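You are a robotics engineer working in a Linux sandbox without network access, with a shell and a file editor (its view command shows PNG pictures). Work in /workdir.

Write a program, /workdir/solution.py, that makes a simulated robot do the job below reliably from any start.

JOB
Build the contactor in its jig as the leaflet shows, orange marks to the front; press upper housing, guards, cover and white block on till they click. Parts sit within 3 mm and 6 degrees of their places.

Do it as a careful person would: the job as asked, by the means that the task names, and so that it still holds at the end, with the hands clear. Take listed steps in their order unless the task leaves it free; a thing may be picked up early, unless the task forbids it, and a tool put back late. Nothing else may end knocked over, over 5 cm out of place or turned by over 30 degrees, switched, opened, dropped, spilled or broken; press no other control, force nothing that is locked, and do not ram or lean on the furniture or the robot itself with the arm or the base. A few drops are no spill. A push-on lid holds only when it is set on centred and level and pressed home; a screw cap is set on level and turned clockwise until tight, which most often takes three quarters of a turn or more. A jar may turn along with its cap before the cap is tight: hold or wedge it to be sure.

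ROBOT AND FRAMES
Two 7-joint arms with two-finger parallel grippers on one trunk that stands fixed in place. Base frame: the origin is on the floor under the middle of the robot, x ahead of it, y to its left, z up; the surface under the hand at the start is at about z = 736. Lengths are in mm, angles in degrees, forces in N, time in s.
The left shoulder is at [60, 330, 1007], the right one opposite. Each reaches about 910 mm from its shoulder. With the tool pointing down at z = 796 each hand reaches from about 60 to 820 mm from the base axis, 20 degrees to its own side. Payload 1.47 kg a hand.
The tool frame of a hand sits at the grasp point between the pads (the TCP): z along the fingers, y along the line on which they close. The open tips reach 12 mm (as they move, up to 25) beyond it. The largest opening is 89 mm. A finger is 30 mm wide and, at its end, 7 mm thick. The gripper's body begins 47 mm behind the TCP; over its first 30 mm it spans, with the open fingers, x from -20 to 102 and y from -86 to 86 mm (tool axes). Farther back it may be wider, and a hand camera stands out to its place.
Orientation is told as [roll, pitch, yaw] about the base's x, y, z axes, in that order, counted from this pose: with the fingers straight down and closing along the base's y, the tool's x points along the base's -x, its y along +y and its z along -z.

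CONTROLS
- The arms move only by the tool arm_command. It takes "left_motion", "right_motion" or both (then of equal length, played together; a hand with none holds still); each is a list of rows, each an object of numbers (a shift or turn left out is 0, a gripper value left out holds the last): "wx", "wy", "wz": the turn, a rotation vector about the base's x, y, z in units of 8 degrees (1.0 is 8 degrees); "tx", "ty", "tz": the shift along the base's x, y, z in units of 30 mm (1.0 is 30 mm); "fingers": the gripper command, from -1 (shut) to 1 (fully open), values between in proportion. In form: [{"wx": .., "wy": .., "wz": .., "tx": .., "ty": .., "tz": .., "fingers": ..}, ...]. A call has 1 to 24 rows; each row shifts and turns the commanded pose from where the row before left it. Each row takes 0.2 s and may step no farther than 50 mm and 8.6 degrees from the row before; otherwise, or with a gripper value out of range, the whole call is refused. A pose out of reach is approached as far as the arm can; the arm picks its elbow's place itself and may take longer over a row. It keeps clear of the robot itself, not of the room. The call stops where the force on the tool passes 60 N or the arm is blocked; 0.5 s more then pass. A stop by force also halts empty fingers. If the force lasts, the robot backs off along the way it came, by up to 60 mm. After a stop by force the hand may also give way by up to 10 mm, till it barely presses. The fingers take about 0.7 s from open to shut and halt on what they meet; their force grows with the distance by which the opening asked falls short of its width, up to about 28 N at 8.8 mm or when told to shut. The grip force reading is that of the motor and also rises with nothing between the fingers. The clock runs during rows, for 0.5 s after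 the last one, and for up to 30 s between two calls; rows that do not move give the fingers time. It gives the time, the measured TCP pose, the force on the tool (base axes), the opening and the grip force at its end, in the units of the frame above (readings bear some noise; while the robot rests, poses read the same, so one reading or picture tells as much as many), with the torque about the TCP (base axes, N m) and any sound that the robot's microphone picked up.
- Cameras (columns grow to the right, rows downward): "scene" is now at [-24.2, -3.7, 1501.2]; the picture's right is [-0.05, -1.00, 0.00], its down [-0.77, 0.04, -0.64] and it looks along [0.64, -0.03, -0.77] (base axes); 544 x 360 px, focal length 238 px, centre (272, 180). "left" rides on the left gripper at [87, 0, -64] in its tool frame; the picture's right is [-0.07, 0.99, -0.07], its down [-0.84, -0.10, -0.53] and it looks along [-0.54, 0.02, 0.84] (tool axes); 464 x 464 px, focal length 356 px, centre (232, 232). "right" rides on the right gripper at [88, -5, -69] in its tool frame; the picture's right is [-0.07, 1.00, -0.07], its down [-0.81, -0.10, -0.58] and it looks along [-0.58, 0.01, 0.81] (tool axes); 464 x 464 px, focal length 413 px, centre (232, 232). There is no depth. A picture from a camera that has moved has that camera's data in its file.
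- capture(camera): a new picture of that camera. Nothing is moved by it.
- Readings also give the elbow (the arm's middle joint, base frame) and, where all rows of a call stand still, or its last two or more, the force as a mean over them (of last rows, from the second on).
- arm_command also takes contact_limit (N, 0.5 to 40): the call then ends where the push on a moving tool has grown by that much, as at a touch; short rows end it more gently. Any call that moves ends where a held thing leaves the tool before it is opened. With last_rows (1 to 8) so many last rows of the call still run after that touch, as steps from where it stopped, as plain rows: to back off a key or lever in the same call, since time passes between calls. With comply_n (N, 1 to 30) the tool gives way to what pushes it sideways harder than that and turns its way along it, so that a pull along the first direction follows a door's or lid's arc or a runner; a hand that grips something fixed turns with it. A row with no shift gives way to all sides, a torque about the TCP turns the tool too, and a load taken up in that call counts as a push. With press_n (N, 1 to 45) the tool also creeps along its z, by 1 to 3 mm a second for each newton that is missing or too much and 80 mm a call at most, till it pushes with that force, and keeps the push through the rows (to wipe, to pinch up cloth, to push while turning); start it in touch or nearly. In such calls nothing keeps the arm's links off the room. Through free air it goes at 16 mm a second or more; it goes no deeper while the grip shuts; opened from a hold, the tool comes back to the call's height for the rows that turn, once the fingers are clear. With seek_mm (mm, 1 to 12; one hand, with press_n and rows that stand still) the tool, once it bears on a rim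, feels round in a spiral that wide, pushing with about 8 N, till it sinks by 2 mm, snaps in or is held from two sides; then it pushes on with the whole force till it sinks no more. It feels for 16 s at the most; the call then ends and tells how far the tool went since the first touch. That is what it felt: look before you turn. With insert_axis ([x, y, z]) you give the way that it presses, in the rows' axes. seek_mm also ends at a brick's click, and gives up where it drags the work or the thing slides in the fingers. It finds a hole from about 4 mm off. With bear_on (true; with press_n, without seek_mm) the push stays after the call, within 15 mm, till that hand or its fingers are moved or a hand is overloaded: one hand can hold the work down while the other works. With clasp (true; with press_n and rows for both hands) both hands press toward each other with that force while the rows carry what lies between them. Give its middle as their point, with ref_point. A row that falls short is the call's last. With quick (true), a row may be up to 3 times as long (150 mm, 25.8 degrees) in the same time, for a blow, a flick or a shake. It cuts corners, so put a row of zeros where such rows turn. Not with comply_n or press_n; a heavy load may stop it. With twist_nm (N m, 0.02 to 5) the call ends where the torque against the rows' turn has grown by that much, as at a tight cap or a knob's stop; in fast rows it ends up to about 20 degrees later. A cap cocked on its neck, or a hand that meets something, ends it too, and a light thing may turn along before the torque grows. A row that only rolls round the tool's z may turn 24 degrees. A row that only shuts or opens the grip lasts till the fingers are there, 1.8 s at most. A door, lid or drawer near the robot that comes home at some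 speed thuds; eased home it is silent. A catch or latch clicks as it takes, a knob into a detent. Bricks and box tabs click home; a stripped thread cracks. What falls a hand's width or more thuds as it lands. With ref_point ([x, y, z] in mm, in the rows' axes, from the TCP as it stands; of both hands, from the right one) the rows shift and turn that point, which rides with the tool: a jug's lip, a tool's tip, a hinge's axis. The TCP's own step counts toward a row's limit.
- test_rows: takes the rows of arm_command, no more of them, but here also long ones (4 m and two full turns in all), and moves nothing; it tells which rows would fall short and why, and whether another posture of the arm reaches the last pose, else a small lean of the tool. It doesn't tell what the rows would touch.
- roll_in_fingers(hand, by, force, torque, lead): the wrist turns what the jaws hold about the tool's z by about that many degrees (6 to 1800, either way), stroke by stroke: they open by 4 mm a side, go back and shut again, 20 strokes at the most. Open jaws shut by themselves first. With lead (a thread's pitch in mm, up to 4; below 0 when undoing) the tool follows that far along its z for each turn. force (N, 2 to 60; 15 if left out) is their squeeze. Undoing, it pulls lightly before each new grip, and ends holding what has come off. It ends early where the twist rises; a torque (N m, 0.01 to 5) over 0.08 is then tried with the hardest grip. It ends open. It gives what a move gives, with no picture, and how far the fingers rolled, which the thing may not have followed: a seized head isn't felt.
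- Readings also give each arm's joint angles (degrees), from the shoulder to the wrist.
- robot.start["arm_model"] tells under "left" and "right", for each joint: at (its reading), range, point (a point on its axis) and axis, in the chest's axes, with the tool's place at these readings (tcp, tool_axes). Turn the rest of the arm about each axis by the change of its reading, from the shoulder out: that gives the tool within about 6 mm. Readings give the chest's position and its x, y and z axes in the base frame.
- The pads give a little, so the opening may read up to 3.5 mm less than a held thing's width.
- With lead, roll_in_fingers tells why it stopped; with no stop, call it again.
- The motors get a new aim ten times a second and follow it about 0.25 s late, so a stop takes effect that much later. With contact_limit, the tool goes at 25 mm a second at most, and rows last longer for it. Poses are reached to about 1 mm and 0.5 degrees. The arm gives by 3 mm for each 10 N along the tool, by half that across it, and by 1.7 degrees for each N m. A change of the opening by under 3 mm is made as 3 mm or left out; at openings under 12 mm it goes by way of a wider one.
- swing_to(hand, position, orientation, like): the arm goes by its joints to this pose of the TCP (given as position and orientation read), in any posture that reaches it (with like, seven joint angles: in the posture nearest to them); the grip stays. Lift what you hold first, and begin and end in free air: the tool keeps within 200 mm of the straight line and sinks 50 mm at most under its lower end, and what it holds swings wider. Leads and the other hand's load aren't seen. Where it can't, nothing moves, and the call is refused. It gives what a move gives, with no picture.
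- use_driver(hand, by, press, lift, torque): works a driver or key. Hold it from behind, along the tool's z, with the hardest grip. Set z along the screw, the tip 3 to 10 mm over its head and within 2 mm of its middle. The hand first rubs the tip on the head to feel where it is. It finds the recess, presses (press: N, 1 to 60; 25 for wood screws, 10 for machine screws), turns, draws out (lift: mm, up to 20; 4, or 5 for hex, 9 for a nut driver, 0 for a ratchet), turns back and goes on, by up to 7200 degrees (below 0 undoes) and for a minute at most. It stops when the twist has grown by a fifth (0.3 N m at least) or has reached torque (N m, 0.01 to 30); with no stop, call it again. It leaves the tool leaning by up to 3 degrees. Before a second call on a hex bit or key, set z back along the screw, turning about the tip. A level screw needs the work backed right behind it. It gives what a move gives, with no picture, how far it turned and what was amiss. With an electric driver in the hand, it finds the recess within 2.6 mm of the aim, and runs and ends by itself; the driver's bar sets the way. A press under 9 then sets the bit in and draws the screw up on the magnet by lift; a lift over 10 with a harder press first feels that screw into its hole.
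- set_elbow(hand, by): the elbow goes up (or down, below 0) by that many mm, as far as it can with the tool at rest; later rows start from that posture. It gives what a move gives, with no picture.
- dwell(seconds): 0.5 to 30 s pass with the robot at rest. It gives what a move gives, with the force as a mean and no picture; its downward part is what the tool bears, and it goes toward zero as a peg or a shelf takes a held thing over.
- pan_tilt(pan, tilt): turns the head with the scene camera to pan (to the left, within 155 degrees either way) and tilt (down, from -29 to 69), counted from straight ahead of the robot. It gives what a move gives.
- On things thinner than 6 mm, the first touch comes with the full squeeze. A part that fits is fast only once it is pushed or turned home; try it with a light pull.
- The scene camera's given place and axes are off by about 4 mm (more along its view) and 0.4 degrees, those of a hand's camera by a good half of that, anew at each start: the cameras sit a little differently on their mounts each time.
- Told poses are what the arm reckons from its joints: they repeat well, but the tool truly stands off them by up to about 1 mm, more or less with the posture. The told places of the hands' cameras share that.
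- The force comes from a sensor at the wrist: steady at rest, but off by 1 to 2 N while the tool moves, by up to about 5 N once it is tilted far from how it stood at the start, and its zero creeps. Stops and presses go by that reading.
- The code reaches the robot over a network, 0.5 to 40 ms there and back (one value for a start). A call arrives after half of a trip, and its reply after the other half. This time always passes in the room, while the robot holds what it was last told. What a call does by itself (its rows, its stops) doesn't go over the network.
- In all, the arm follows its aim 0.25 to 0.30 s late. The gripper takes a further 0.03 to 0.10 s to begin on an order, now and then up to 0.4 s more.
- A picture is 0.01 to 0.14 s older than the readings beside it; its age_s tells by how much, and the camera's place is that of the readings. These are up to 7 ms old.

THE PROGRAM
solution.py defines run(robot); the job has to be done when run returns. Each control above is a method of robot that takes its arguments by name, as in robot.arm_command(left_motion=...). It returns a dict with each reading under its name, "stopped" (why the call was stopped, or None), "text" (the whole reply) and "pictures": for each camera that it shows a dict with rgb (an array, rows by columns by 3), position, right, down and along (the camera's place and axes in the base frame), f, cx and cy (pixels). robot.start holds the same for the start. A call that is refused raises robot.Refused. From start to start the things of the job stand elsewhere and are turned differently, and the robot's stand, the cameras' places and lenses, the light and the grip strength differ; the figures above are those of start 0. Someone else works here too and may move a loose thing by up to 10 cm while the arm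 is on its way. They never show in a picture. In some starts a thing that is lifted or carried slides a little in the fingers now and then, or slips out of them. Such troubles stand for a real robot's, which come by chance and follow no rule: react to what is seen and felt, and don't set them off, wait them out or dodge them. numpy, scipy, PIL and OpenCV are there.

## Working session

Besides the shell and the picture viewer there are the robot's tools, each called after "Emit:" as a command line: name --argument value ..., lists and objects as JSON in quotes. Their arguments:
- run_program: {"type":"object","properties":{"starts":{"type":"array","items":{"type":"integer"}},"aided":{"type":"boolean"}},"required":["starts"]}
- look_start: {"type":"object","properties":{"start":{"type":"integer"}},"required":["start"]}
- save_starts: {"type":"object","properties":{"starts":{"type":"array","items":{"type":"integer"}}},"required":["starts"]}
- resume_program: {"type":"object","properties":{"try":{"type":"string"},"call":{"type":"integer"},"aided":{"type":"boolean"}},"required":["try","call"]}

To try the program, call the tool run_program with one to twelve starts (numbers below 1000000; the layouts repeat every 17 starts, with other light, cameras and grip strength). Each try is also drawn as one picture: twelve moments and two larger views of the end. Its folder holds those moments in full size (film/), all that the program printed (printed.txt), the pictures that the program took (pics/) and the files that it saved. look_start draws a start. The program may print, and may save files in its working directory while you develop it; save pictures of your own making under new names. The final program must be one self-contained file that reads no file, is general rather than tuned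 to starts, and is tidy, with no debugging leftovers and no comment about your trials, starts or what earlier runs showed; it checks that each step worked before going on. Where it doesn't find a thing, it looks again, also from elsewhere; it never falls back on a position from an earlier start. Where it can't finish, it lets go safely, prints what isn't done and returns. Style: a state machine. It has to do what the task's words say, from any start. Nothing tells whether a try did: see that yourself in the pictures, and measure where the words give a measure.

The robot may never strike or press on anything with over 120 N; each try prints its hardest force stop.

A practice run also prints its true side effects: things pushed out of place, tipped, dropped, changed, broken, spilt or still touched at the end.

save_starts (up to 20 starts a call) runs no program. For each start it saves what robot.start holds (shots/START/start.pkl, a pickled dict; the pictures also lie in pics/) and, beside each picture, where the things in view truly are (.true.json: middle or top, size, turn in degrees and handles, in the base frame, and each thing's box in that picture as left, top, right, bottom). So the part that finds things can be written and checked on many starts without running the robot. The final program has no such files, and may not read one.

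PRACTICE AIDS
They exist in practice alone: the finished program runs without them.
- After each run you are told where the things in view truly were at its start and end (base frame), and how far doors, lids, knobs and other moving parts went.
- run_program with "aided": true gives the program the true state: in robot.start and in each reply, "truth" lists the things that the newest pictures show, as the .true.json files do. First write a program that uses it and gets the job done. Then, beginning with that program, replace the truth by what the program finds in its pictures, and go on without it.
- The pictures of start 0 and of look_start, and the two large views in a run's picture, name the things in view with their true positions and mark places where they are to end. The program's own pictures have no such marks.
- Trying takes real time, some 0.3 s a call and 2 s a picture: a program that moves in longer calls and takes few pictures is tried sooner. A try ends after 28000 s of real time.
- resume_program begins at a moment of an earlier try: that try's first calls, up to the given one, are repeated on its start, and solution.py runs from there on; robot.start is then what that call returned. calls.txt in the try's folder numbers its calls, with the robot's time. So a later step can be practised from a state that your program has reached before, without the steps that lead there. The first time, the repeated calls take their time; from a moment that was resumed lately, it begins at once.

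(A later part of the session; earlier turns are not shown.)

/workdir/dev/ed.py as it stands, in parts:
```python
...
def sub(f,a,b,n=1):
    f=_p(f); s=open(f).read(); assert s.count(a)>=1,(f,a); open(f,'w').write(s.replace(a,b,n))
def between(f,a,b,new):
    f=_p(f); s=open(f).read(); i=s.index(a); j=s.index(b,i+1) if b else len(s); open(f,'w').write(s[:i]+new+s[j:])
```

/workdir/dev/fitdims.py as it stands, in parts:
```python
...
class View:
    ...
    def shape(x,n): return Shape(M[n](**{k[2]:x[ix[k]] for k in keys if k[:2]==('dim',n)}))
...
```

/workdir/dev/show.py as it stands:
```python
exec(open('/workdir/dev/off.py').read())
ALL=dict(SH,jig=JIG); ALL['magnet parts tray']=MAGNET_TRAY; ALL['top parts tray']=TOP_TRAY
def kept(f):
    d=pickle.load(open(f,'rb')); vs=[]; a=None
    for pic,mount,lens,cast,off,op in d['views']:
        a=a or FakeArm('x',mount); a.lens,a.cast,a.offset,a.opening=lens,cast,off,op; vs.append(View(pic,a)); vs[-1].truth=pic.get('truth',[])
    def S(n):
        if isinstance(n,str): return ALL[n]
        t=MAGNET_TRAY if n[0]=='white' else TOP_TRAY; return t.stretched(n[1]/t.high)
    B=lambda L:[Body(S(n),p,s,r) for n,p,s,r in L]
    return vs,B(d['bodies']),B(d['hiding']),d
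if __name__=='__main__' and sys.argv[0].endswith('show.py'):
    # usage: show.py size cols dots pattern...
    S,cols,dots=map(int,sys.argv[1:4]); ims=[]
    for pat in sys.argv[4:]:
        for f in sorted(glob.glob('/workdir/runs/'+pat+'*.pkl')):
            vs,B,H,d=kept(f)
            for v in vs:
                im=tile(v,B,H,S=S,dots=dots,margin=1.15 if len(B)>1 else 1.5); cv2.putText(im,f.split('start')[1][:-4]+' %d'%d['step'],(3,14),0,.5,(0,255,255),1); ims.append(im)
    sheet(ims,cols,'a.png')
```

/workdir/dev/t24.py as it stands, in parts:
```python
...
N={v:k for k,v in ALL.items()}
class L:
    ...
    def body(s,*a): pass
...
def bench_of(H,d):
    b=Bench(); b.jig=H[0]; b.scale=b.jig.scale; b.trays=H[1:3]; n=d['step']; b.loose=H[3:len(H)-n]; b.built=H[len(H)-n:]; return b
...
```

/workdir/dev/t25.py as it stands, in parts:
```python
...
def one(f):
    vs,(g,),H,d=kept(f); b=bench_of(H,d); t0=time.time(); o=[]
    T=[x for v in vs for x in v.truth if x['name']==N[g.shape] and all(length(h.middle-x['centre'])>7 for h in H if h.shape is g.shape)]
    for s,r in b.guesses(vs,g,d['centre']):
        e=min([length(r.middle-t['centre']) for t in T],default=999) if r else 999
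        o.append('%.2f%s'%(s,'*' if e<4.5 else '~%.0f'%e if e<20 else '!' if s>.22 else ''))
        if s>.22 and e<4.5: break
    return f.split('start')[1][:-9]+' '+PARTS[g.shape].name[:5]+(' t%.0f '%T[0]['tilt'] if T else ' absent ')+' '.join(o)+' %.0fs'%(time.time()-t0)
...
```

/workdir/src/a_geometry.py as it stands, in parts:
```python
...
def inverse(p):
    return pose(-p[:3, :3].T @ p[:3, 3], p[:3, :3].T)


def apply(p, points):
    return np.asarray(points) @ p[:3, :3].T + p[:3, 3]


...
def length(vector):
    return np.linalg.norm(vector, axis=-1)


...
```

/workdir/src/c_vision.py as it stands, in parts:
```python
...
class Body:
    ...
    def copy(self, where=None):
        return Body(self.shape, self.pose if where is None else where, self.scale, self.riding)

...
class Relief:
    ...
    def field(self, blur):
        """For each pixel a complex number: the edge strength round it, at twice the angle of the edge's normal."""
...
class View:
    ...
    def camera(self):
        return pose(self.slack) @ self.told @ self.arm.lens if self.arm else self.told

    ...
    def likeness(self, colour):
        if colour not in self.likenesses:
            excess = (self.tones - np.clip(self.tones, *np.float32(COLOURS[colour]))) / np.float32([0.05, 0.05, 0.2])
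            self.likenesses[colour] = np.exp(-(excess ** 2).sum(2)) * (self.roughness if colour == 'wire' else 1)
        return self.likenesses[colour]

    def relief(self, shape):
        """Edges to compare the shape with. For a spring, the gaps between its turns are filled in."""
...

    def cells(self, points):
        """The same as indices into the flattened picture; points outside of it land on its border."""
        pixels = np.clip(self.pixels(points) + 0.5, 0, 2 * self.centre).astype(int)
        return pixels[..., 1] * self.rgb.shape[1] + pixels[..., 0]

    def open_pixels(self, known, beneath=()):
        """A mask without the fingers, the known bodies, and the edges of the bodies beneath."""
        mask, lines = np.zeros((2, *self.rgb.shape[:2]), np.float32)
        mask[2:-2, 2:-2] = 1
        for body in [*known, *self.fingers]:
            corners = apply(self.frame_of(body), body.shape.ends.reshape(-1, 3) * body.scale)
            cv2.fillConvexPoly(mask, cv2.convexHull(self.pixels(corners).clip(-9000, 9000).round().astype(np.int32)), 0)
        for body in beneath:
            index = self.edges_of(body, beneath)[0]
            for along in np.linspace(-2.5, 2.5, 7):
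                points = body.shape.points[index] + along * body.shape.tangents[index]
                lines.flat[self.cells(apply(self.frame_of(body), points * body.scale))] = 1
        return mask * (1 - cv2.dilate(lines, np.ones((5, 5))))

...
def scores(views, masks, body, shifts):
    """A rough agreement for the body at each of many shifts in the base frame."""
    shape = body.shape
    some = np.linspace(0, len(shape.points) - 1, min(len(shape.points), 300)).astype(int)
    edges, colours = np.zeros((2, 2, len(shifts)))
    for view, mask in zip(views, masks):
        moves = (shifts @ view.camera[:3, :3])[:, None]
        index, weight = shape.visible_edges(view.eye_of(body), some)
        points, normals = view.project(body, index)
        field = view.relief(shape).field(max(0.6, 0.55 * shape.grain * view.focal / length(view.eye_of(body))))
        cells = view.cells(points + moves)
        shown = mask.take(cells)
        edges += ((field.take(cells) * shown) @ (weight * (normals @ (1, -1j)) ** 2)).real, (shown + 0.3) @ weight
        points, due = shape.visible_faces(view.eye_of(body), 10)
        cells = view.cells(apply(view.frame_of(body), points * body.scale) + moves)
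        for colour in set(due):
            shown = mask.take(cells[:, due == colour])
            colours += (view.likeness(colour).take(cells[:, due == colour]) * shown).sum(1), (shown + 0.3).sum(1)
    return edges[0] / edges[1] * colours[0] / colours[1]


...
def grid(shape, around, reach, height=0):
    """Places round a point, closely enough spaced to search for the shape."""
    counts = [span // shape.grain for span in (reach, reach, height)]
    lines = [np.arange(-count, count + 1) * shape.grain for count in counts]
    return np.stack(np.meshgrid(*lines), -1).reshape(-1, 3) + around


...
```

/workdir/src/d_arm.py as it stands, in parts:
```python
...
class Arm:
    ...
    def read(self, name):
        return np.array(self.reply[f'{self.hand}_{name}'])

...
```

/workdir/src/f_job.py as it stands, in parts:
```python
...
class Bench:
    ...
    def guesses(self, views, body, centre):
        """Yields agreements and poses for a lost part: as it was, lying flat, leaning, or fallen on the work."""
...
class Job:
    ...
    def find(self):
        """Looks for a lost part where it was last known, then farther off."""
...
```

```bash
cd /workdir && sed -n 300,352p src/f_job.py; cat src/b_parts.py; cat dev/t25.py; cat dev/log.py; cat dev/sab3.py
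```

```text
        LOG.keep('ident', views, [guess], self.bench.things, built=len(self.bench.built))  #dev
        return self.bench.recognise(views, guess)

    # ---- states

    def clear_view(self):
        for arm in self.arms:
            self.use(arm)
        return self.look_over_bench

    def look_over_bench(self):
        """Finds the jig and the trays with the head camera."""
        self.use(None)
        if not self.head_turns:
            raise Stuck('the jig and its trays were not found')
        pan, tilt = self.head_turns.pop(0)
        self.robot.pan_tilt(pan=pan, tilt=tilt)
        view = View(self.robot.capture(camera='scene')['pictures']['scene'])
        bench, found = Bench(), []
        for shape in (MAGNET_TRAY, JIG, TOP_TRAY):
            places = grid(shape, (600, 0, BENCH_HEIGHT - shape.low[2]), 500)
            score, body = locate([view], Body(shape, np.eye(4), bench.scale), spun(), places, found, rise=0)
            LOG('scene', score)  #dev
            if score < 0.22 or found and length(body.middle - found[-1].middle) > 420:
                return self.look_over_bench
            found.append(body)
        bench.jig, bench.trays = found[1], [found[2], found[0]]
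        self.bench, self.surveyed = bench, 0
        return self.calibrate

    def calibrate(self):
        """Measures the jig from all sides, and with it how the camera sits. The second arm is matched to the first."""
        bench = self.bench
        tray = bench.trays[self.surveyed]
        self.use(min(self.arms, key=lambda arm: (arm is self.arm, length(tray.middle - arm.shoulder))))
        arm, jig, views = self.arm, bench.jig, []
        for distance, winding, lean in ((330, 40, 0), (215, 40, 20), (215, 150, 0), (330, 270, 15), (215, 270, 0)):
            views.append(self.look_at(jig.middle, distance, winding, lean, opening=75))
            score, jig = sight_jig(views[-1], jig, 50)
            if score < 0.2:
                return self.look_over_bench
        arm.cast = np.median([view.cast for view in views], 0)
        gauge(views, jig)
        clear = face_forward(views, jig)
        LOG.keep('calibrate', views, [jig])  #dev
        LOG('jig', jig.pose[:3, 3], yaw_of(jig.pose), jig.scale * 100, agreement(views, jig), clear, arm.lens[:3, 3])  #dev
        if agreement(views, jig) < 0.65 or clear < 0.3:
            return self.look_over_bench
        if self.surveyed:
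            arm.match((jig.pose - bench.jig.pose)[:3, 3])
            bench.jig.scale = bench.scale = (bench.scale + jig.scale) / 2
        else:
            bench.jig, bench.scale = jig, jig.scale


# ---------------------------------------------------------------- the things of the job

# Range of each colour in logarithms of red over green, blue over green, and brightness over the picture's.
COLOURS = {
    'black': ((-0.13, -0.04, -9), (0.07, 0.13, 0)), 'steel': ((-0.11, -0.05, -9), (0.08, 0.1, 0.3)),
    'grey': ((-0.06, -0.05, -0.5), (0.05, 0.05, 0.8)), 'label': ((-0.06, -0.08, -0.3), (0.05, 0.05, 9)),
    'white': ((-0.05, -0.12, 0), (0.07, 0.04, 9)), 'silver': ((-0.15, -0.06, -0.4), (0.05, 0.15, 9)),
    'wire': ((-0.35, -0.2, -0.7), (0.07, 0.1, 0.6)), 'sky': ((-0.35, 0.11, -0.4), (-0.08, 0.3, 9)),
    'red': ((0.5, -0.85, -9), (9, 0.35, 9)), 'orange': ((0.18, -9, -9), (9, 0.1, 9)),
    'copper': ((0.12, -9, -9), (1.25, -0.15, 9)), 'yellow': ((0.05, -9, -9), (0.9, -0.25, 9)),
    'brass': ((-0.03, -9, -9), (0.3, -0.2, 9)), 'green': ((-9, -9, -9), (-0.2, -0.15, 9)),
    'blue': ((-9, 0.33, -9), (-0.15, 9, 9)), 'navy': ((-9, 0.3, -9), (-0.1, 9, 9))}


def both(value):
    return -value, value


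# Nominal sizes in mm. Origin under the middle, x along the contactor, its front toward -y.
POLES = (-24, 0, 24)
POST_X = 37
RAIL_Y = 24
PLATE = 10
FLOOR, RIM = 4, 6

JIG = Shape(
    block('white', (157.8, 102.4), -PLATE, -1) + block('white', (157.8, 102.4), -1, 0, top=(155.8, 100.4))
    + walls('white', (110.1, 72.3), (97.6, 59.6), 0, 7, mouth=(99.9, 61.9))
    + block('orange', (40, 7.1), 0, 0.05, (0, -43.6)) + blocks('steel', 8, 0, 4, both(68), both(41.5)),
    spacing=3, rounded=['steel'])
MAGNET_TRAY = Shape(
    block('white', (259.6, 219.6), -FLOOR, 0) + walls('white', (259.6, 219.6), (253.6, 213.6), 0, RIM)
    + blocks('steel', 6, 0, 9, (38, 82), [-61.5]) + blocks('steel', 6, 9, 12, (38, 82), [-61.5], top=3), spacing=5)
TOP_TRAY = Shape(block('sky', (265, 228), -FLOOR, 0) + walls('sky', (265, 228), (259, 222), 0, RIM), spacing=5)
LOWER = Shape(
    block('black', (96, 58), 0, 4) + walls('black', (96, 58), (87.2, 49.3), 4, 17)
    + walls('black', (91.1, 53.1), (87.2, 49.3), 17, 21)
    + walls('black', (91.1, 53.1), (87.2, 49.3), 21, 23, top=(87.21, 49.31))
    + walls('black', (61.8, 19.9), (57.5, 15.5), 4, 14, mouth=(59.9, 17.8))
    + blocks('black', 6.2, 4, 22, both(POST_X)) + blocks('black', 6.2, 22, 25, both(POST_X), top=3)
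    + block('orange', (40, 0.1), 8, 14.7, (0, -29)), spacing=2.5)
CORE = Shape(
    block('steel', (56, 14), 0, 10) + block('steel', (14, 14), 10, 29) + block('steel', (14, 14), 29, 30, top=(12, 12))
    + blocks('steel', (9, 14), 10, 29, both(23.5)) + blocks('steel', (9, 14), 29, 30, both(23.5), top=(7, 12))
    + blocks('copper', (2.2, 12), 30, 30.05, both(23.5)))
COIL = Shape(
    walls('white', (35.8, 41.8), (17.1, 17.1), 26.2, 28) + walls('white', (35.8, 41.8), (17.1, 17.1), 0, 1.8)
    + walls('white', (19, 19), (17.1, 17.1), 1.8, 26.2) + walls('yellow', (31, 36), (19, 19), 1.8, 26.2)
    + block('brass', (6, 5), 28, 28.05, (11, 17)) + block('brass', (6, 5), 28, 28.05, (-11, -17)), rounded=['yellow'])
SPRING = Shape(block('wire', 10.8, 0, 47.6), spacing=1)
ARMATURE = Shape(
    block('red', (85.6, 15.6), 14.5, 19) + block('red', (69.6, 9.7), 19, 31.5)
    + blocks('red', (6.3, 9.7), 31.5, 35.6, both(31.65))
    + blocks('red', (6.3, 9.7), 35.6, 38.3, both(31.65), top=(3.5, 6.9))
    + blocks('red', (14.9, 9.7), 31.5, 35.6, both(12))
    + blocks('red', (14.9, 9.7), 35.6, 38.3, both(12), top=(12.1, 6.9))
    + block('steel', (55.6, 13.6), 7.8, 14.5) + blocks('steel', (9, 13.6), 0, 7.8, both(23.3))
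    + block('steel', (13.6, 13.6), 0, 7.8))
UPPER = Shape(
    walls('grey', (96, 58), (70.8, 11.2), 46, 48.2) + walls('grey', (96, 58), (92, 54), 0, 46)
    + block('black', (91, 53), 45.8, 46) + blocks('black', (74, 5), 48.2, 52.8, [0], both(RAIL_Y))
    + blocks('black', (74, 5), 52.8, 54, [0], both(RAIL_Y), top=(71.6, 2.6))
    + blocks('brass', (7.2, 12.3), 48.2, 48.25, POLES, both(15.5))
    + blocks('grey', (5.3, 5.3), 48.2, 51.1, both(35), both(13))
    + block('orange', (40, 0.1), 1.5, 7.8, (0, -29)) + block('label', (50, 0.1), 16.8, 32.7, (0, -29)), spacing=2.5)
BRIDGE = Shape(
    block('copper', (7.8, 26.9), 4, 13.4) + block('copper', (7.8, 26.9), 13.4, 13.9, top=(6.8, 25.9))
    + blocks('silver', (7.8, 7.7), 0, 4, [0], both(9.6)), spacing=1)
GUARD = Shape(
    block('blue', (77.7, 8.7), 7.3, 23) + walls('navy', (77.7, 8.7), (75, 6), 0, 7.3)
    + blocks('black', 5.5, 23, 23.05, POLES), spacing=1.2)
COVER = Shape(
    walls('black', (80, 36), (77.6, 33.6), 0, 32) + block('black', (80, 36), 32, 33.7)
    + walls('black', (29.2, 23.2), (25.5, 19.5), 33.7, 37.8, mouth=(27.5, 21.6))
    + blocks('steel', (2.2, 24), 33.7, 33.75, (*both(24), *both(29), *both(34))))
AUXILIARY = Shape(
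    block('white', (39.8, 29.8), 4.8, 23) + block('white', (39.8, 29.8), 23, 24, top=(37.8, 27.8))
    + block('black', (24, 18), 0, 4.8) + block('green', (12.1, 8.1), 24, 24.05)
    + blocks('silver', 4.9, 24, 24.05, both(13), both(9)))


class Hold(NamedTuple):
    """A box of the part that the pads can take along an axis, how deep they best reach, and their least bite."""
    axis: np.ndarray
    size: tuple
    top: float
    depth: float = 15
    bite: float = 1.5


class Press(NamedTuple):
    """Where the fingertips press a part home: their closing axis, their opening, and the height of the face."""
    axis: np.ndarray
    opening: float
    height: float


class Part(NamedTuple):
    """period is the turn after which it looks the same; lead how far above its seat it first engages."""
    name: str
    shape: Shape
    period: float
    lead: float
    holds: list
    press: Press = None


class Step(NamedTuple):
    """A part, its place in the jig, and the shape that guides it there."""
    part: Part
    place: tuple
    guide: Shape


PARTS = {part.shape: part for part in [
    Part('lower housing', LOWER, 360, 7, [Hold(Y, (96, 58, 17), 17, 8), Hold(Z, (91, 53, 23), 23)]),
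    Part('core', CORE, 180, 11, [Hold(Y, (56, 14, 30), 30), Hold(X, (56, 14, 30), 30, 12), Hold(Z, (56, 14, 30), 30)]),
    Part('coil', COIL, 180, 20, [Hold(axis, (35.8, 41.8, 28), 28, 10) for axis in (Y, X, Z)]),
    Part('spring', SPRING, 30, 22, [Hold(Y, (10.8, 10.8, 32), 47.6, 14, 3), Hold(Z, (10.8, 10.8, 47.6), 47.6, 9, 3)]),
    Part('armature', ARMATURE, 180, 7, [Hold(Y, (69.6, 9.7, 16.6), 35.6, 13), Hold(X, (69.6, 9.7, 16.6), 35.6, 12),
                                        Hold(X, (55.6, 13.6, 14.5), 14.5, 12), Hold(Z, (55.6, 9.7, 38.3), 38.3)]),
    Part('upper housing', UPPER, 360, 11,
         [Hold(Y, (96, 58, 48.2), 48.2, 22), Hold(Z, (74, 53, 54), 54)], Press(Y, 21, 48.2)),
    Part('contact bridge', BRIDGE, 180, 7,
         [Hold(axis, (7.8, 26.9, 13.9), 13.9, depth) for axis, depth in ((Y, 8), (X, 10), (Z, 10))]),
    Part('guard', GUARD, 180, 6,
         [Hold(axis, (77.7, 8.7, 23), 23, depth) for axis, depth in ((X, 14), (Y, 9), (Z, 9))], Press(X, 0, 23)),
    Part('cover', COVER, 180, 16, [Hold(Y, (80, 36, 33.7), 33.7, 9), Hold(X, (80, 36, 33.7), 33.7, 18),
                                   Hold(Z, (29.2, 23.2, 37.8), 37.8)], Press(X, 38, 33.7)),
    Part('white block', AUXILIARY, 180, 5, [Hold(Y, (39.8, 29.8, 19), 24, 14), Hold(X, (39.8, 29.8, 19), 24, 14),
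                                            Hold(Z, (24, 18, 24), 24)], Press(X, 0, 24))]}

STEPS = [Step(PARTS[shape], place, guide) for shape, place, guide in [
    (LOWER, (0, 0, 0), JIG), (CORE, (0, 0, 4), LOWER), (COIL, (0, 0, 14), CORE),
    *((SPRING, (x, 0, 4), LOWER) for x in both(POST_X)), (ARMATURE, (0, 0, 37.6), LOWER), (UPPER, (0, 0, 17), LOWER),
    *((BRIDGE, (x, 0, 65.6), UPPER) for x in POLES), *((GUARD, (0, y, 65), UPPER) for y in both(RAIL_Y)),
    (COVER, (0, 0, 65), UPPER), (AUXILIARY, (0, 0, 99), COVER)]]
TRAY_PARTS = {MAGNET_TRAY.colour: [step.part for step in STEPS[:6]], TOP_TRAY.colour: [step.part for step in STEPS[6:]]}

FINGER = Shape(
    block('black', (30.3, 1.5), 6, 38, (0, 0.75)) + block('black', (22.5, 1.5), 2, 6, (0, 0.75), top=(30.3, 1.5))
    + block('black', (30.3, 5.5), 4, 38, (0, 4.25)) + block('black', (25.4, 5.5), 0.5, 4, (0, 4.25), top=(30.3, 5.5))
    + block('black', (17, 5.5), 7.5, 38, (0, 9.75)) + block('black', (24, 20), 36, 75, (0, 11), top=(24, 22)),
    spacing=2)
PALM = Shape(
    block('black', (44, 172), -77, -47) + block('black', (40, 40), -85, -47, (84, 0))
    + block('black', (76, 110), -150, -77) + block('black', (100, 100), -195, -150)
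    + block('black', 250, -235, -195, top=160) + block('black', 250, -300, -235), spacing=100)
TABLE = Shape(block('green', (4000, 4000), -300, 0), spacing=4000)
# replays guesses() on kept find views
exec(open('/workdir/dev/t24.py').read())
def one(f):
    vs,(g,),H,d=kept(f); b=bench_of(H,d); t0=time.time(); o=[]
    T=[x for v in vs for x in v.truth if x['name']==N[g.shape] and all(length(h.middle-x['centre'])>7 for h in H if h.shape is g.shape)]
    for s,r in b.guesses(vs,g,d['centre']):
        e=min([length(r.middle-t['centre']) for t in T],default=999) if r else 999
        o.append('%.2f%s'%(s,'*' if e<4.5 else '~%.0f'%e if e<20 else '!' if s>.22 else ''))
        if s>.22 and e<4.5: break
    return f.split('start')[1][:-9]+' '+PARTS[g.shape].name[:5]+(' t%.0f '%T[0]['tilt'] if T else ' absent ')+' '.join(o)+' %.0fs'%(time.time()-t0)
if __name__=='__main__' and sys.argv[0].endswith('t25.py'):
    from multiprocessing import Pool
    print(*Pool(2).map(one,sorted(f for p in sys.argv[1:] for f in glob.glob('runs/'+p+'*find.pkl')),1),sep=' | ')


import pickle, time, traceback
np.set_printoptions(precision=1, suppress=True, linewidth=170)
NAMES = {LOWER: 'lower housing', CORE: 'laminated core', COIL: 'contactor coil', SPRING: 'return spring', ARMATURE: 'armature',
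         BRIDGE: 'contact bridge', UPPER: 'upper housing', GUARD: 'terminal guard', COVER: 'arc cover', AUXILIARY: 'auxiliary block',
         JIG: 'jig', MAGNET_TRAY: 'magnet parts tray', TOP_TRAY: 'top parts tray'}
class Log:
    def __init__(s): s.f = None; s.truth = []; s.n = 0; s.k = 0; s.bears = []
    def __call__(s, *a):
        s.f.write(' '.join('%.2f' % x if isinstance(x, (float, np.floating)) else str(x) for x in a) + '\n'); s.f.flush()
    def wrap(s, robot):
        s.f = open('log.txt', 'w'); s.keys = set(robot.start) | {'truth', 'left_mean force', 'right_mean force'} | {h + " joints allow a turn about the tool's z of" for h in ('left', 'right')}
        class R:
            def __getattr__(r, name):
                x = getattr(robot, name)
                if name in ('start', 'Refused'): return x
                def f(**k):
                    d = x(**k); s.n += 1
                    if name == 'capture':
                        s.truth = (s.truth + [d.get('truth', [])])[-3:]
                        for p in d['pictures'].values(): p['call'] = s.n; p['truth'] = d.get('truth', [])
                    return d
                return f
        return R()
    def call(s, arm, rows, options):
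        d = arm.reply
        s('    #%d t%.0f' % (s.n, d['time_s']), arm.hand[0], len(rows), *options.items(), arm.read('position'), 'F', arm.read('force'), 'w', arm.opening, 'j', arm.read('joint angles').round().astype(int),
          ('TOUCH' if 'as much as was asked' in (d['stopped'] or '') else (d['stopped'] or '')[:90]), *['%s: %s' % (k, d[k]) for k in d if k not in s.keys and not k.startswith('stop')])
    def body(s, tag, b):
        T = [t for L in s.truth[-1:] for t in L if t['name'] == NAMES[b.shape]] or [t for L in s.truth for t in L if t['name'] == NAMES[b.shape]]
        if not T: return s(tag, NAMES[b.shape], b.middle, yaw_of(b.pose), 'tilt', tilt_of(b.pose))
        t = min(T, key=lambda t: length(b.middle - t['centre']))
        s(tag, NAMES[b.shape], t['centre'], 'err', b.middle - t['centre'], wrap(yaw_of(b.pose) - t['yaw'], PARTS[b.shape].period), 'tilt', tilt_of(b.pose), t['tilt'])
    def error(s, b):
        return min([length(b.middle - t['centre']) for L in s.truth[-1:] for t in L if t['name'] == NAMES[b.shape]], default=99)
    def spoil(s, tool): return tool
    def sabotage(s, when, goal=None): pass
    def bear(s, arm, force):
        s('    # bear', force[2], arm.read('force') - force, arm.read('ft_torque').tolist(), arm.tool[:3, 3], lean_of(arm.tool), arm.reply.get('heard', ''))
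    def keep(s, tag, views, bodies, hiding=(), **more):
        B = lambda L: [(NAMES.get(b.shape) or (b.shape.colour, b.shape.high), b.pose.copy(), b.scale, b.riding) for b in L]
        s.k += 1
        pickle.dump(dict(more, tag=tag, step=len(s.job.bench.built), views=[(v.source, v.arm.mount, v.arm.lens, v.arm.cast, v.arm.offset, v.opening) for v in views],
                         bodies=B(bodies), hiding=B([b for b in hiding if b not in bodies])), open('k%03d_%s.pkl' % (s.k, tag), 'wb'))
LOG = Log()
_view_init = View.__init__
def _init(v, picture, arm=None):
    _view_init(v, picture, arm); v.source = picture; v.opening = arm.opening if arm else None
View.__init__ = _init
_run = run
def run(robot):
    try: _run(robot)
    except Exception: LOG(traceback.format_exc()); print(traceback.format_exc()[-600:])
    LOG('cpu', time.process_time())


# deliberate drops over the work, to practise the recovery
LOG.done = set(); LOG.rng = None
def _sabotage(when, goal=None):
    job = LOG.job; k = len(job.bench.built)
    if LOG.rng is None:
        LOG.rng = np.random.default_rng(int(abs(job.bench.jig.pose[0, 3]) * 1000)); LOG.which = set(LOG.rng.choice(14, 4, replace=False))
    if k in LOG.which and k not in LOG.done and job.plan.target.is_seat and job.holding:
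        LOG.done.add(k); w = job.plan.grip.width
        off = unit((job.arm.aim - goal)[:3, 3] * (1, 1, 0)) * LOG.rng.uniform(0, 45)
        job.travel(pose(off) @ goal, step=30)
        job.arm.set_opening(w + 25); job.arm.move(job.arm.eased(raised(job.arm.aim, 15))); job.arm.set_opening(w - 12)
        LOG('SABOTAGE', k, int(length(off)), False)
LOG.sabotage = _sabotage
```

```bash
cd /workdir && cat src/a_geometry.py; for d in runs/019_*; do echo $d; tail -n 4 $d/log.txt | cut -c1-150; ls $d | grep -v pkl | tr '\n' ' '; ls $d | grep find | tr '\n' ' '; echo; done
```

```text
"""Builds the contactor in its jig, part by part in the leaflet's order.

Things are found by fitting solid models of them to the edges and colours of the pictures. The states of the job:

    clear_view -> look_over_bench -> calibrate -> survey (both once for each tray) -> choose
    choose -> approach -> grasp -> carry -> align -> insert -> inspect (-> press -> inspect) -> choose
    choose -> finish, once all parts are built in

A part that has been moved, has slipped out or does not seat leads through back_out, dropped, or take_back and
set_down to find, and from there back to choose. Where nothing helps, give_up lets go and tells what is left to do.

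Lengths are in mm, angles in degrees and forces in N. A pose is a 4 by 4 matrix.
"""
from contextlib import suppress
from functools import cache, cached_property
from itertools import product
from typing import NamedTuple

import cv2
import numpy as np
from scipy.spatial.transform import Rotation

X, Y, Z = np.eye(3)
HALF_TURN = np.diag([-1.0, -1, 1, 1])


# ---------------------------------------------------------------- poses

def turn(vector):
    """Rotation matrix of a rotation vector in degrees."""
    return Rotation.from_rotvec(vector, degrees=True).as_matrix()


def turn_of(matrix):
    """Rotation vector, in degrees, of a rotation matrix."""
    return Rotation.from_matrix(matrix).as_rotvec(degrees=True)


def pose(position=(0, 0, 0), rotation=None):
    result = np.eye(4)
    result[:3, 3] = position
    if rotation is not None:
        result[:3, :3] = rotation
    return result


def upright(x, y, z, yaw):
    return pose((x, y, z), turn(Z * yaw))


def inverse(p):
    return pose(-p[:3, :3].T @ p[:3, 3], p[:3, :3].T)


def apply(p, points):
    return np.asarray(points) @ p[:3, :3].T + p[:3, 3]


def raised(p, height):
    return pose(Z * height) @ p


def swing(pivot, vector):
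    """The motion that turns things about a point."""
    return pose(pivot, turn(vector)) @ pose(-pivot)


def blend(p, other, share):
    return pose(p[:3, 3] + share * (other - p)[:3, 3], turn(share * turn_of(other[:3, :3] @ p[:3, :3].T)) @ p[:3, :3])


def first(pair):
    return pair[0]


def yaw_of(p):
    return np.degrees(np.arctan2(p[1, 0], p[0, 0]))


def tilt_of(p):
    return np.degrees(np.arccos(np.clip(p[2, 2], -1, 1)))


def wrap(angle, period=360):
    return (angle + period / 2) % period - period / 2


def length(vector):
    return np.linalg.norm(vector, axis=-1)


def unit(vector):
    return vector / np.maximum(length(vector), 1e-9)[..., None]


# ---------------------------------------------------------------- solid models

def outline(size, z, at=(0, 0)):
    """A level rectangle (size is a pair) or circle (size is a diameter), anticlockwise."""
    if np.ndim(size):
        points = np.array([(-1, -1), (1, -1), (1, 1), (-1, 1)]) * size / 2
    else:
        angles = np.arange(16) * np.pi / 8
        points = np.column_stack([np.cos(angles), np.sin(angles)]) * size / 2
    return np.column_stack([points + at, np.full(len(points), z)])


def block(colour, size, low, high, at=(0, 0), top=None):
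    """A box or cylinder, tapered if its top has another size."""
    return [(colour, outline(size, low, at), outline(top or size, high, at))]


def walls(colour, outer, inner, low, high, top=None, mouth=None):
    """A hollow box or tube as mitred walls; top and mouth are its outer and inner size above."""
    rims = [(outline(outer, low), outline(inner, low)), (outline(top or outer, high), outline(mouth or inner, high))]
    return [(colour, *(np.array([out[i - 1], out[i], ins[i], ins[i - 1]]) for out, ins in rims))
            for i in range(len(rims[0][0]))]


def blocks(colour, size, low, high, xs, ys=(0,), top=None):
    return [piece for x in xs for y in ys for piece in block(colour, size, low, high, (x, y), top)]


class Shape:
    """Convex pieces that rays can be cast at, with sample points along their edges.

    The first piece has the main colour. Pieces of a colour listed as rounded have no edges to look for.
    """

    def __init__(self, pieces, spacing=1.5, rounded=()):
        self.pieces, self.spacing = pieces, spacing
        normals, anchors, colours, first_faces, ends = [], [], [], [], []
        for colour, low, high in pieces:
            low_next, high_next = np.roll(low, -1, 0), np.roll(high, -1, 0)
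            first_faces.append(len(normals))
            normals += [-Z, Z, *unit(np.cross(low_next - low, high - low))]
            anchors += [low[0], high[0], *low]
            colours += [colour] * (len(low) + 2)
            if colour not in rounded:
                ends += [*zip(low, low_next), *zip(high, high_next), *zip(low, high)]
        self.normals, self.colours, self.first = np.array(normals), np.array(colours), np.array(first_faces)
        self.offsets = (self.normals * anchors).sum(1)
        self.piece = np.searchsorted(self.first, np.arange(len(normals)), 'right') - 1
        self.ends = np.array(ends)
        spans = self.ends[:, 1] - self.ends[:, 0]
        counts = (length(spans) / spacing + 0.6).astype(int)
        edge = np.repeat(np.arange(len(spans)), counts)
        share = np.concatenate([(np.arange(n) + 0.5) / max(n, 1) for n in counts])
        points = self.ends[edge, 0] + spans[edge] * share[:, None]
        keep = np.unique(points.round(2), axis=0, return_index=True)[1]
        self.points, self.tangents = points[keep], unit(spans[edge[keep]])
        self.low, self.high = self.ends.min((0, 1)), self.ends.max((0, 1))
        self.middle = (self.low + self.high) / 2
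        self.radius = length(self.high - self.low) / 2
        self.grain = 0.06 * self.radius + 0.6
        self.colour = pieces[0][0]

    def stretched(self, factors):
        return Shape([(colour, low * factors, high * factors) for colour, low, high in self.pieces], self.spacing)

    def cast(self, eye, targets, faces=True):
        """Distance from the eye to the first hit toward each target, and the face that is hit."""
        slope = unit(targets - eye).astype(np.float32) @ self.normals.T.astype(np.float32)
        slope[slope == 0] = 1e-9
        reach = (self.offsets - self.normals @ eye).astype(np.float32) / slope
        entering = np.where(slope < 0, reach, np.float32(-np.inf))
        enter = np.maximum.reduceat(entering, self.first, 1)
        leave = np.minimum.reduceat(np.where(slope > 0, reach, np.float32(np.inf)), self.first, 1)
        enter[(enter > leave) | (enter < 0)] = 1e6
        if not faces:
            return enter.min(1)
        entering[self.piece != enter.argmin(1)[:, None]] = -np.inf
        return enter.min(1), entering.argmax(1)

    def distance(self, points):
        """About how far each point is outside the shape; below zero inside it."""
        return np.maximum.reduceat(points @ self.normals.T - self.offsets, self.first, 1).min(1)

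    def visible_edges(self, eye, among=None):
        """Indices of the edge samples that show from the eye, and how plainly each does."""
        among = np.arange(len(self.points)) if among is None else among
        points = self.points[among]
        side = unit(np.cross(self.tangents[among], points - eye)) * 0.06
        depth_a, face_a = self.cast(eye, points + side)
        depth_b, face_b = self.cast(eye, points - side)
        in_front = abs(np.minimum(depth_a, depth_b) - length(points - eye)) < 0.7
        bend = 1 - (self.normals[face_a] * self.normals[face_b]).sum(1)
        weight = np.where(bend > 0.2, 0.5 * np.minimum(bend, 1), 0.3 * (abs(depth_a - depth_b) > 3))
        outermost = abs(depth_a - depth_b) > 1e5
        weight[(self.colours[face_a] != self.colours[face_b]) | outermost] = 1
        shown = outermost | in_front & (weight > 0)
        return among[shown], weight[shown]

    def visible_faces(self, eye, count):
        """A grid of sight lines over the shape: where they land, and the colour there."""
        along = unit(self.middle - eye)
        across = unit(np.cross(along, (1, 0.01, 0.02)))
        axes = np.array([across, np.cross(along, across)])
        rays = self.ends.reshape(-1, 3) - eye
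        spread = rays @ axes.T / (rays @ along)[:, None]
        grid = np.linspace(spread.min(0), spread.max(0), 2 * count + 1)[1::2]
        rays = unit(along + np.stack(np.meshgrid(*grid.T), -1).reshape(-1, 2) @ axes)
        depth, face = self.cast(eye, eye + rays)
        hit = depth < 1e5
        return eye + rays[hit] * depth[hit, None], self.colours[face[hit]]
runs/019_start167
STUCK the core is nowhere to be seen
    #325 t1082 r 10 [ 441.  -630.  1017.1] F [-0.6 -0.7  0.1] w 88.70 j [  -5    2  -34  107    1   72 -126] 
    #326 t1083 r 0 ('swing', 38) [ 442.6 -628.5 1016.7] F [-0.5 -0.6  0. ] w 88.70 j [  -5    2  -34  107    1   72 -126] 
cpu 991.33
calls.txt film film.png log.txt pics printed.txt solution.py k011_find.pkl k015_find.pkl k019_find.pkl k023_find.pkl k028_find.pkl k033_find.pkl k035_find.pkl k039_find.pkl k041_find.pkl k045_find.pkl k046_find.pkl k048_find.pkl k049_find.pkl 
runs/019_start168
    #299 t627 l 19 [ 593.9 -119.2  876.7] F [-0.6  0.8  0.7] w 88.80 j [ 46  54 -10  52   7  74 -11] 
    #301 t631 l 19 [606.5 -42.3 871. ] F [-0.2  0.2  0.4] w 88.80 j [ 49  45 -27  73  31  67  88] 
  flips 0.29/19/-10 0.11/-22/-8
  guess 0.58 contact bridge [625.0, -62.0, 825.0] err [-0.4  1.6  0.6] -1.66 tilt 1.04 0
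log.txt pics printed.txt solution.py k007_find.pkl k031_find.pkl k049_find.pkl 
runs/019_start169
    #420 t965 l 17 [588.9 -89.9 972.5] F [ 0.4 -0.2 -0.6] w 88.80 j [ 24  49  33  49 -24  86   1] 
    #422 t969 l 17 [464.4 -33.3 971. ] F [ 0.1  0.1 -0.3] w 88.80 j [ -13   28   67   98  -28   73 -106] 
  guess 0.00 contact bridge [551.0, -23.0, 825.0] err [ -5.7  -2.9 -71.9] -0.62 tilt 0.10 0
  guess 0.47 contact bridge [540.0, -39.0, 829.0] err [ 0.7  0.5 -1.5] 1.75 tilt 91.03 90
log.txt pics printed.txt solution.py k023_find.pkl k030_find.pkl k044_find.pkl k049_find.pkl k052_find.pkl k064_find.pkl k069_find.pkl 
runs/019_start170
  guess 0.16 contactor coil [633.0, 35.0, 781.0] err [ 25.3 -80.3 -23.7] -2.06 tilt 180.00 12
  guess 0.07 contactor coil [633.0, 35.0, 781.0] err [ 25.7 -81.  -23.1] -6.45 tilt 0.00 12
  guess 0.12 contactor coil [633.0, 35.0, 781.0] err [ 10.1 -82.3 -27.4] -1.11 tilt 9.01 12
  guess 0.70 contactor coil [633.0, 35.0, 781.0] err [ 0.8 -0.4  0.7] -0.11 tilt 11.98 12
log.txt pics printed.txt solution.py k007_find.pkl k019_find.pkl 
runs/019_start171
STUCK the armature is nowhere to be seen
    #228 t498 l 23 [ 442.3  627.  1018.1] F [-0.5 -0.4 -0.3] w 88.80 j [ -28    1  -10  107    0   72 -125] 
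    #229 t499 l 0 ('swing', 38) [ 442.2  628.7 1016.8] F [-0.2 -0.2 -0.5] w 88.80 j [ -28    2  -10  107    0   72 -125] 
cpu 106.75
calls.txt film film.png log.txt pics printed.txt solution.py k007_find.pkl k028_find.pkl k029_find.pkl k030_find.pkl k031_find.pkl k032_find.pkl k033_find.pkl k034_find.pkl k035_find.pkl 
runs/019_start172
    #535 t1140 r 19 [667.3 -91.9 903.5] F [ 1.1 -1.7 -0.6] w 88.70 j [21 51  2 51 -3 86 -8] 
    #537 t1144 r 19 [587.1 -95.3 901.4] F [ 1.  -1.6 -0.7] w 88.70 j [   8   21   22  103  -20   53 -111] 
  flips 0.32/23/16 0.05/-329/10 0.25/-23/12 0.19/-41/16
  guess 0.76 arc cover [624.0, -130.0, 835.0] err [-0.8 -0.2  0.2] 0.65 tilt 11.50 11
log.txt pics printed.txt solution.py k015_find.pkl k020_find.pkl k025_find.pkl k068_find.pkl k069_find.pkl k070_find.pkl k071_find.pkl k080_find.pkl 
runs/019_start173
  guess 0.16 laminated core [658.0, -59.0, 783.0] err [  50.3 -116.6  -10.2] -53.39 tilt 90.00 33
  guess 0.15 laminated core [658.0, -59.0, 783.0] err [-21.5 131.1 -23.7] -81.22 tilt 180.00 33
  guess 0.18 laminated core [658.0, -59.0, 783.0] err [  52.9 -106.7  -13.7] -47.54 tilt 70.43 33
  guess 0.57 laminated core [658.0, -59.0, 783.0] err [ 0.6  0.9 -0.2] 0.35 tilt 32.20 33
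log.txt pics printed.txt solution.py k011_find.pkl 
runs/019_start174
    #287 t604 r 19 [632.5  -1.1 880.3] F [-0.2 -0.5  0.1] w 88.80 j [26 54  9 50 -9 84 -7] 
    #289 t609 r 19 [597.2 -41.6 878.7] F [-0.2 -0.3  0.4] w 88.80 j [31 30 -7 92 16 57 96] 
  flips 0.30/29/6 0.13/-14/3
  guess 0.60 contact bridge [626.0, -8.0, 817.0] err [ 0.3 -0.8  0.9] 5.00 tilt 102.34 104
log.txt pics printed.txt solution.py k027_find.pkl k032_find.pkl k045_find.pkl 
```

```bash
cd /workdir && cat dev/t24.py; time python dev/t25.py 019_start168/k049 019_start169/k069 019_start170/k019 019_start172/k080 019_start173/k011 019_start174/k045; for d in 168 169 170 172 173 174; do ls -l --time-style=full-iso runs/019_start$d/ | awk '{print $7,$9}' | sort | tail -n 4 | tr '\n' ' '; cat runs/019_start$d/printed.txt; echo; done
```

```text
# replays recognise() on kept ident views
exec(open('/workdir/dev/show.py').read()); exec(open('/workdir/dev/t11.py').read().split('\n',1)[1])
N={v:k for k,v in ALL.items()}
class L:
    o=[]
    def __call__(s,*a): s.o.append(' '.join(map(str,a)).strip())
    def body(s,*a): pass
LOG=L()
def bench_of(H,d):
    b=Bench(); b.jig=H[0]; b.scale=b.jig.scale; b.trays=H[1:3]; n=d['step']; b.loose=H[3:len(H)-n]; b.built=H[len(H)-n:]; return b
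def err(vs,b):
    T=[x for v in vs for x in v.truth if x['name']==N[b.shape]]
    if not T: return 'no truth'
    t=min(T,key=lambda t:length(b.middle-t['centre'])); return '%s yaw %.0f tilt %.0f/%.0f'%((b.middle-t['centre']).round(1),wrap(yaw_of(b.pose)-t['yaw'],PARTS[b.shape].period),tilt_of(b.pose),t['tilt'])
def one(f):
    vs,(g,),H,d=kept(f); b=bench_of(H,d); LOG.o=[]; t0=time.time()
    if 'guess' in d: g.pose=d['guess']
    r=b.recognise(vs,g); s=f.split('start')[1][:-10]+' '+PARTS[g.shape].name[:6]+' '+LOG.o[0][6:]+' '+(err(vs,r) if r else 'NONE '+err(vs,g))
    if r and len(sys.argv)>2:
        k=Job.__new__(Job); k.arms=[mk('left'),mk('right')]; k.bench=b; b.loose.append(r)
        try: k.make_plan([r]); s+=' '+desc(k.plan)
        except Stuck: s+=' STUCK'
    return s+' %.0fs'%(time.time()-t0)
if __name__=='__main__' and sys.argv[0].endswith('t24.py'):
    from multiprocessing import Pool
    print(*Pool(2).map(one,sorted(glob.glob('runs/'+sys.argv[1]+'/k*ident.pkl'))),sep='\n')
Still running in the background as job /tmp/bash_jobs.1000/18ce2472af99 (pid 8899).
```

```bash
kill -- -$(cat /tmp/bash_jobs.1000/18ce2472af99/pid); cd /workdir; for d in 168 169 170 172 173 174; do ls -l --time-style=full-iso runs/019_start$d/ | awk '{print substr($7,1,8),$9}' | sort | tail -n 3 | tr '\n' ' '; cat runs/019_start$d/printed.txt; echo; done; cat dev/show.py | head -40; ls runs | sed 's/_.*//' | uniq -c | tr '\n' ' '; ls runs/01[6-9]*/k*find.pkl | wc -l; df -h /workdir | tail -1
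```

```text
06:10:24 k050_ident.pkl 06:10:24 pics 06:47:26 log.txt 
06:10:41 pics 06:10:42 k069_find.pkl 06:46:46 log.txt 
05:53:21 k019_find.pkl 05:53:21 pics 06:36:05 log.txt 
06:14:51 k081_ident.pkl 06:14:51 pics 06:45:33 log.txt 
05:52:33 pics 05:52:34 k011_find.pkl 06:39:57 log.txt 
06:02:01 k047_ident.pkl 06:02:01 pics 06:36:15 log.txt 
exec(open('/workdir/dev/off.py').read())
ALL=dict(SH,jig=JIG); ALL['magnet parts tray']=MAGNET_TRAY; ALL['top parts tray']=TOP_TRAY
def kept(f):
    d=pickle.load(open(f,'rb')); vs=[]; a=None
    for pic,mount,lens,cast,off,op in d['views']:
        a=a or FakeArm('x',mount); a.lens,a.cast,a.offset,a.opening=lens,cast,off,op; vs.append(View(pic,a)); vs[-1].truth=pic.get('truth',[])
    def S(n):
        if isinstance(n,str): return ALL[n]
        t=MAGNET_TRAY if n[0]=='white' else TOP_TRAY; return t.stretched(n[1]/t.high)
    B=lambda L:[Body(S(n),p,s,r) for n,p,s,r in L]
    return vs,B(d['bodies']),B(d['hiding']),d
if __name__=='__main__' and sys.argv[0].endswith('show.py'):
    # usage: show.py size cols dots pattern...
    S,cols,dots=map(int,sys.argv[1:4]); ims=[]
    for pat in sys.argv[4:]:
        for f in sorted(glob.glob('/workdir/runs/'+pat+'*.pkl')):
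            vs,B,H,d=kept(f)
            for v in vs:
                im=tile(v,B,H,S=S,dots=dots,margin=1.15 if len(B)>1 else 1.5); cv2.putText(im,f.split('start')[1][:-4]+' %d'%d['step'],(3,14),0,.5,(0,255,255),1); ims.append(im)
    sheet(ims,cols,'a.png')
      1 002       1 003       1 004       1 006       3 007      12 008       2 009       4 010       4 011       2 012      12 013       6 014       8 015      12 016       8 017       8 018       8 019 245
/dev/vda        252G   12G   71G  14% /
```

```bash
cd /workdir && cp -r src dev/src_019 && cat > /tmp/e.py <<'EOF'
exec(open('/workdir/dev/ed.py').read())
between('c_vision.py','    def cells(self, points):','    def open_pixels','''    def cells(self, points, shifts=(0, 0, 0)):
        """The same, at each of the shifts, as indices into the flattened picture; its border stands for all outside."""
        x, y, z = map(np.add.outer, np.float32(shifts).T, np.float32(points).T)
        gain = np.float32(self.focal) / np.maximum(z, 1)
        column, row = (np.clip(aside * gain + (centre + 0.5), 0, 2 * centre).astype(np.int32)
                       for aside, centre in zip((x, y), self.centre.tolist()))
        return (row * self.rgb.shape[1] + column).astype(np.intp)

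''')
sub('c_vision.py',"moves = (shifts @ view.camera[:3, :3])[:, None]","moves = shifts @ view.camera[:3, :3]")
sub('c_vision.py',"view.cells(points + moves)","view.cells(points, moves)")
sub('c_vision.py',"points * body.scale) + moves)","points * body.scale), moves)")
EOF
cat dev/ed.py; python /tmp/e.py; grep -n -A10 "def cells" src/c_vision.py; cat dev/off.py | head -20
cat > dev/t40.py <<'EOF'
# counts of places that pass the prefilter, and the values at the true place
exec(open('/workdir/dev/t24.py').read())
def search(views, masks, body, attitudes, places, count):
    middles, size = places + body.copy(attitudes[0]).middle, body.shape.radius
    C=[];E=[]
    for view, mask in zip(views, masks):
        cells = view.cells(apply(inverse(view.camera), middles))
        width = int(size * view.focal / length(middles.mean(0) - view.camera[:3, 3])) * 2 + 1
        C.append(cv2.blur(view.likeness(body.shape.colour) * mask, (9, 9)).take(cells))
        is_edge = abs(view.relief(body.shape).field(0.8)) > 0.4
        E.append(cv2.blur(is_edge * mask, (width, width)).take(cells) * width > 1.5)
    C=np.array(C);E=np.array(E).sum(0)>1.5
    k=length(middles-TC).argmin()
    O.append('%dx%d old %d med %d'%(len(attitudes),len(places),((C.mean(0)>.08)&E).sum(),((np.median(C,0)>.1)&E).sum())+(' true %s'%C[:,k].round(2) if length(middles[k]-TC)<6 else ''))
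    return []
for p in sys.argv[1:]:
  for f in sorted(glob.glob('runs/'+p+'*find.pkl')):
    vs,(g,),H,d=kept(f); b=bench_of(H,d); O=[]
    T=[x for v in vs for x in v.truth if x['name']==N[g.shape] and all(length(h.middle-x['centre'])>7 for h in H if h.shape is g.shape)]
    if not T: continue
    TC=T[0]['centre']; list(b.guesses(vs,g,d['centre'])); print(f[14:22],N[g.shape],O[0],'|',O[-1])
EOF
python dev/t40.py 019_start168/k049 019_start169/k069 019_start170/k019 019_start172/k080 019_start173/k011 019_start174/k045
```

```text
def _p(f): return '/workdir/'+(f if '/' in f else 'src/'+f)
def sub(f,a,b,n=1):
    f=_p(f); s=open(f).read(); assert s.count(a)>=1,(f,a); open(f,'w').write(s.replace(a,b,n))
def between(f,a,b,new):
    f=_p(f); s=open(f).read(); i=s.index(a); j=s.index(b,i+1) if b else len(s); open(f,'w').write(s[:i]+new+s[j:])
137:    def cells(self, points, shifts=(0, 0, 0)):
138-        """The same, at each of the shifts, as indices into the flattened picture; its border stands for all outside."""
139-        x, y, z = map(np.add.outer, np.float32(shifts).T, np.float32(points).T)
140-        gain = np.float32(self.focal) / np.maximum(z, 1)
141-        column, row = (np.clip(aside * gain + (centre + 0.5), 0, 2 * centre).astype(np.int32)
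142-                       for aside, centre in zip((x, y), self.centre.tolist()))
143-        return (row * self.rgb.shape[1] + column).astype(np.intp)
144-
145-    def open_pixels(self, known, beneath=()):
146-        """A mask without the fingers, the known bodies, and the edges of the bodies beneath."""
147-        mask, lines = np.zeros((2, *self.rgb.shape[:2]), np.float32)
import os; os.environ['OMP_NUM_THREADS']='1'; os.environ['OPENBLAS_NUM_THREADS']='1'
import glob,pickle,time,sys
for _f in sorted(glob.glob('/workdir/src/[a-z]_*.py')): exec(compile(open(_f).read(),_f,'exec'))
np.set_printoptions(precision=2,suppress=True,linewidth=170)
SH={'lower housing':LOWER,'laminated core':CORE,'contactor coil':COIL,'return spring':SPRING,'armature':ARMATURE,'contact bridge':BRIDGE,'upper housing':UPPER,'terminal guard':GUARD,'arc cover':COVER,'auxiliary block':AUXILIARY}
class FakeArm:
    fingers=Arm.fingers
    def __init__(s,hand,mount): s.hand=hand; s.mount=mount; s.lens=np.eye(4); s.opening=88; s.cast=None; s.offset=np.zeros(3)
_vi=View.__init__
def _init(s,p,a=None):
    _vi(s,p,a); s.raw=p['rgb']
View.__init__=_init
def surveys():
    return sorted(glob.glob('/workdir/runs/00[78]_start*/survey.pkl'),key=lambda f:int(f.split('start')[1].split('/')[0]))
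def load(f):
    rec=pickle.load(open(f,'rb')); rec['n']=int(f.split('start')[1].split('/')[0])
    arms={h:FakeArm(h,m) for h,m in rec['mount'].items()}; V={}
    for tag,h,op,pic,tr in rec['views']:
        arms[h].opening=op; V.setdefault((tag,h),[]).append(View(pic,arms[h]))
    rec['arms']=arms; rec['V']=V
168/k049 contact bridge 24x38025 old 126 med 28 | 1350x327665 old 15148 med 2811 true [0.12 0.64 0.72]
169/k069 contact bridge 24x38025 old 0 med 0 | 1350x347829 old 13863 med 3602 true [0.19 0.8  0.65]
170/k019 contactor coil 24x15129 old 1973 med 1477 | 1350x42525 old 22647 med 11588 true [0.01 0.03 0.1 ]
172/k080 arc cover 24x7569 old 556 med 12 | 1350x31713 old 14702 med 6811 true [0.01 0.04 0.49]
173/k011 laminated core 24x13689 old 3185 med 2198 | 1350x35131 old 18474 med 11146 true [0.12 0.22 0.72]
174/k045 contact bridge 24x38025 old 140 med 26 | 1350x327665 old 11899 med 4228 true [0.11 0.   0.56]
```

```bash
cd /workdir && cat > /tmp/e.py <<'EOF'
exec(open('/workdir/dev/ed.py').read())
between('c_vision.py','def grid(','def jostled','''def grid(shape, around, reach, height=0):
    """Places round a point, closely enough spaced to search for the shape; more widely if they fill a height."""
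    spacing = shape.grain * (1.6 if height else 1)
    lines = [np.arange(-(span // spacing), span // spacing + 1) * spacing for span in (reach, reach, height)]
    return np.stack(np.meshgrid(*lines), -1).reshape(-1, 3) + around


''')
EOF
python /tmp/e.py; cat > dev/t41.py <<'EOF'
exec(open('/workdir/dev/t25.py').read())
import cProfile,pstats
f=glob.glob('runs/'+sys.argv[1]+'*find.pkl')[0]
p=cProfile.Profile(); p.enable(); print(one(f)); p.disable(); pstats.Stats(p).sort_stats('cumtime').print_stats(16)
EOF
(timeout 400 python dev/t41.py 019_start173/k011 | grep -v '^$' | cut -c1-130 > /tmp/o1 &  timeout 400 python dev/t41.py 019_start168/k049 | head -1; wait; cat /tmp/o1)
```

```text
168/k049 conta t0 0.07 0.20 0.16 0.17 0.58* 82s
173/k011 core t33 0.07 0.16 0.15 0.17 0.57* 105s
         22174776 function calls (22174768 primitive calls) in 105.237 seconds
   Ordered by: cumulative time
   List reduced from 275 to 16 due to restriction <16>
   ncalls  tottime  percall  cumtime  percall filename:lineno(function)
        1    0.001    0.001  105.237  105.237 <string>:3(one)
        6    0.001    0.000  105.224   17.537 /workdir/src/f_job.py:155(guesses)
        6    0.003    0.001  103.451   17.242 /workdir/src/c_vision.py:343(locate)
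        6    0.886    0.148   98.336   16.389 /workdir/src/c_vision.py:245(search)
     9828   17.618    0.002   96.742    0.010 /workdir/src/c_vision.py:224(scores)
    60318   16.517    0.000   28.340    0.000 /workdir/src/c_vision.py:137(cells)
    30228    2.132    0.000   20.020    0.001 /workdir/src/a_geometry.py:179(visible_edges)
    92663    7.016    0.000   19.513    0.000 /workdir/src/a_geometry.py:161(cast)
    29688    1.530    0.000   12.131    0.000 /workdir/src/a_geometry.py:194(visible_faces)
   134342   12.104    0.000   12.104    0.000 {method 'take' of 'numpy.ndarray' objects}
   180954    5.667    0.000    9.054    0.000 /workdir/src/c_vision.py:141(<genexpr>)
   185337    8.581    0.000    8.581    0.000 {method 'reduceat' of 'numpy.ufunc' objects}
        7    0.002    0.000    6.236    0.891 /workdir/src/c_vision.py:331(best_fit)
   656745    5.467    0.000    5.467    0.000 {method 'reduce' of 'numpy.ufunc' objects}
   737524    4.226    0.000    4.226    0.000 {method 'astype' of 'numpy.ndarray' objects}
```

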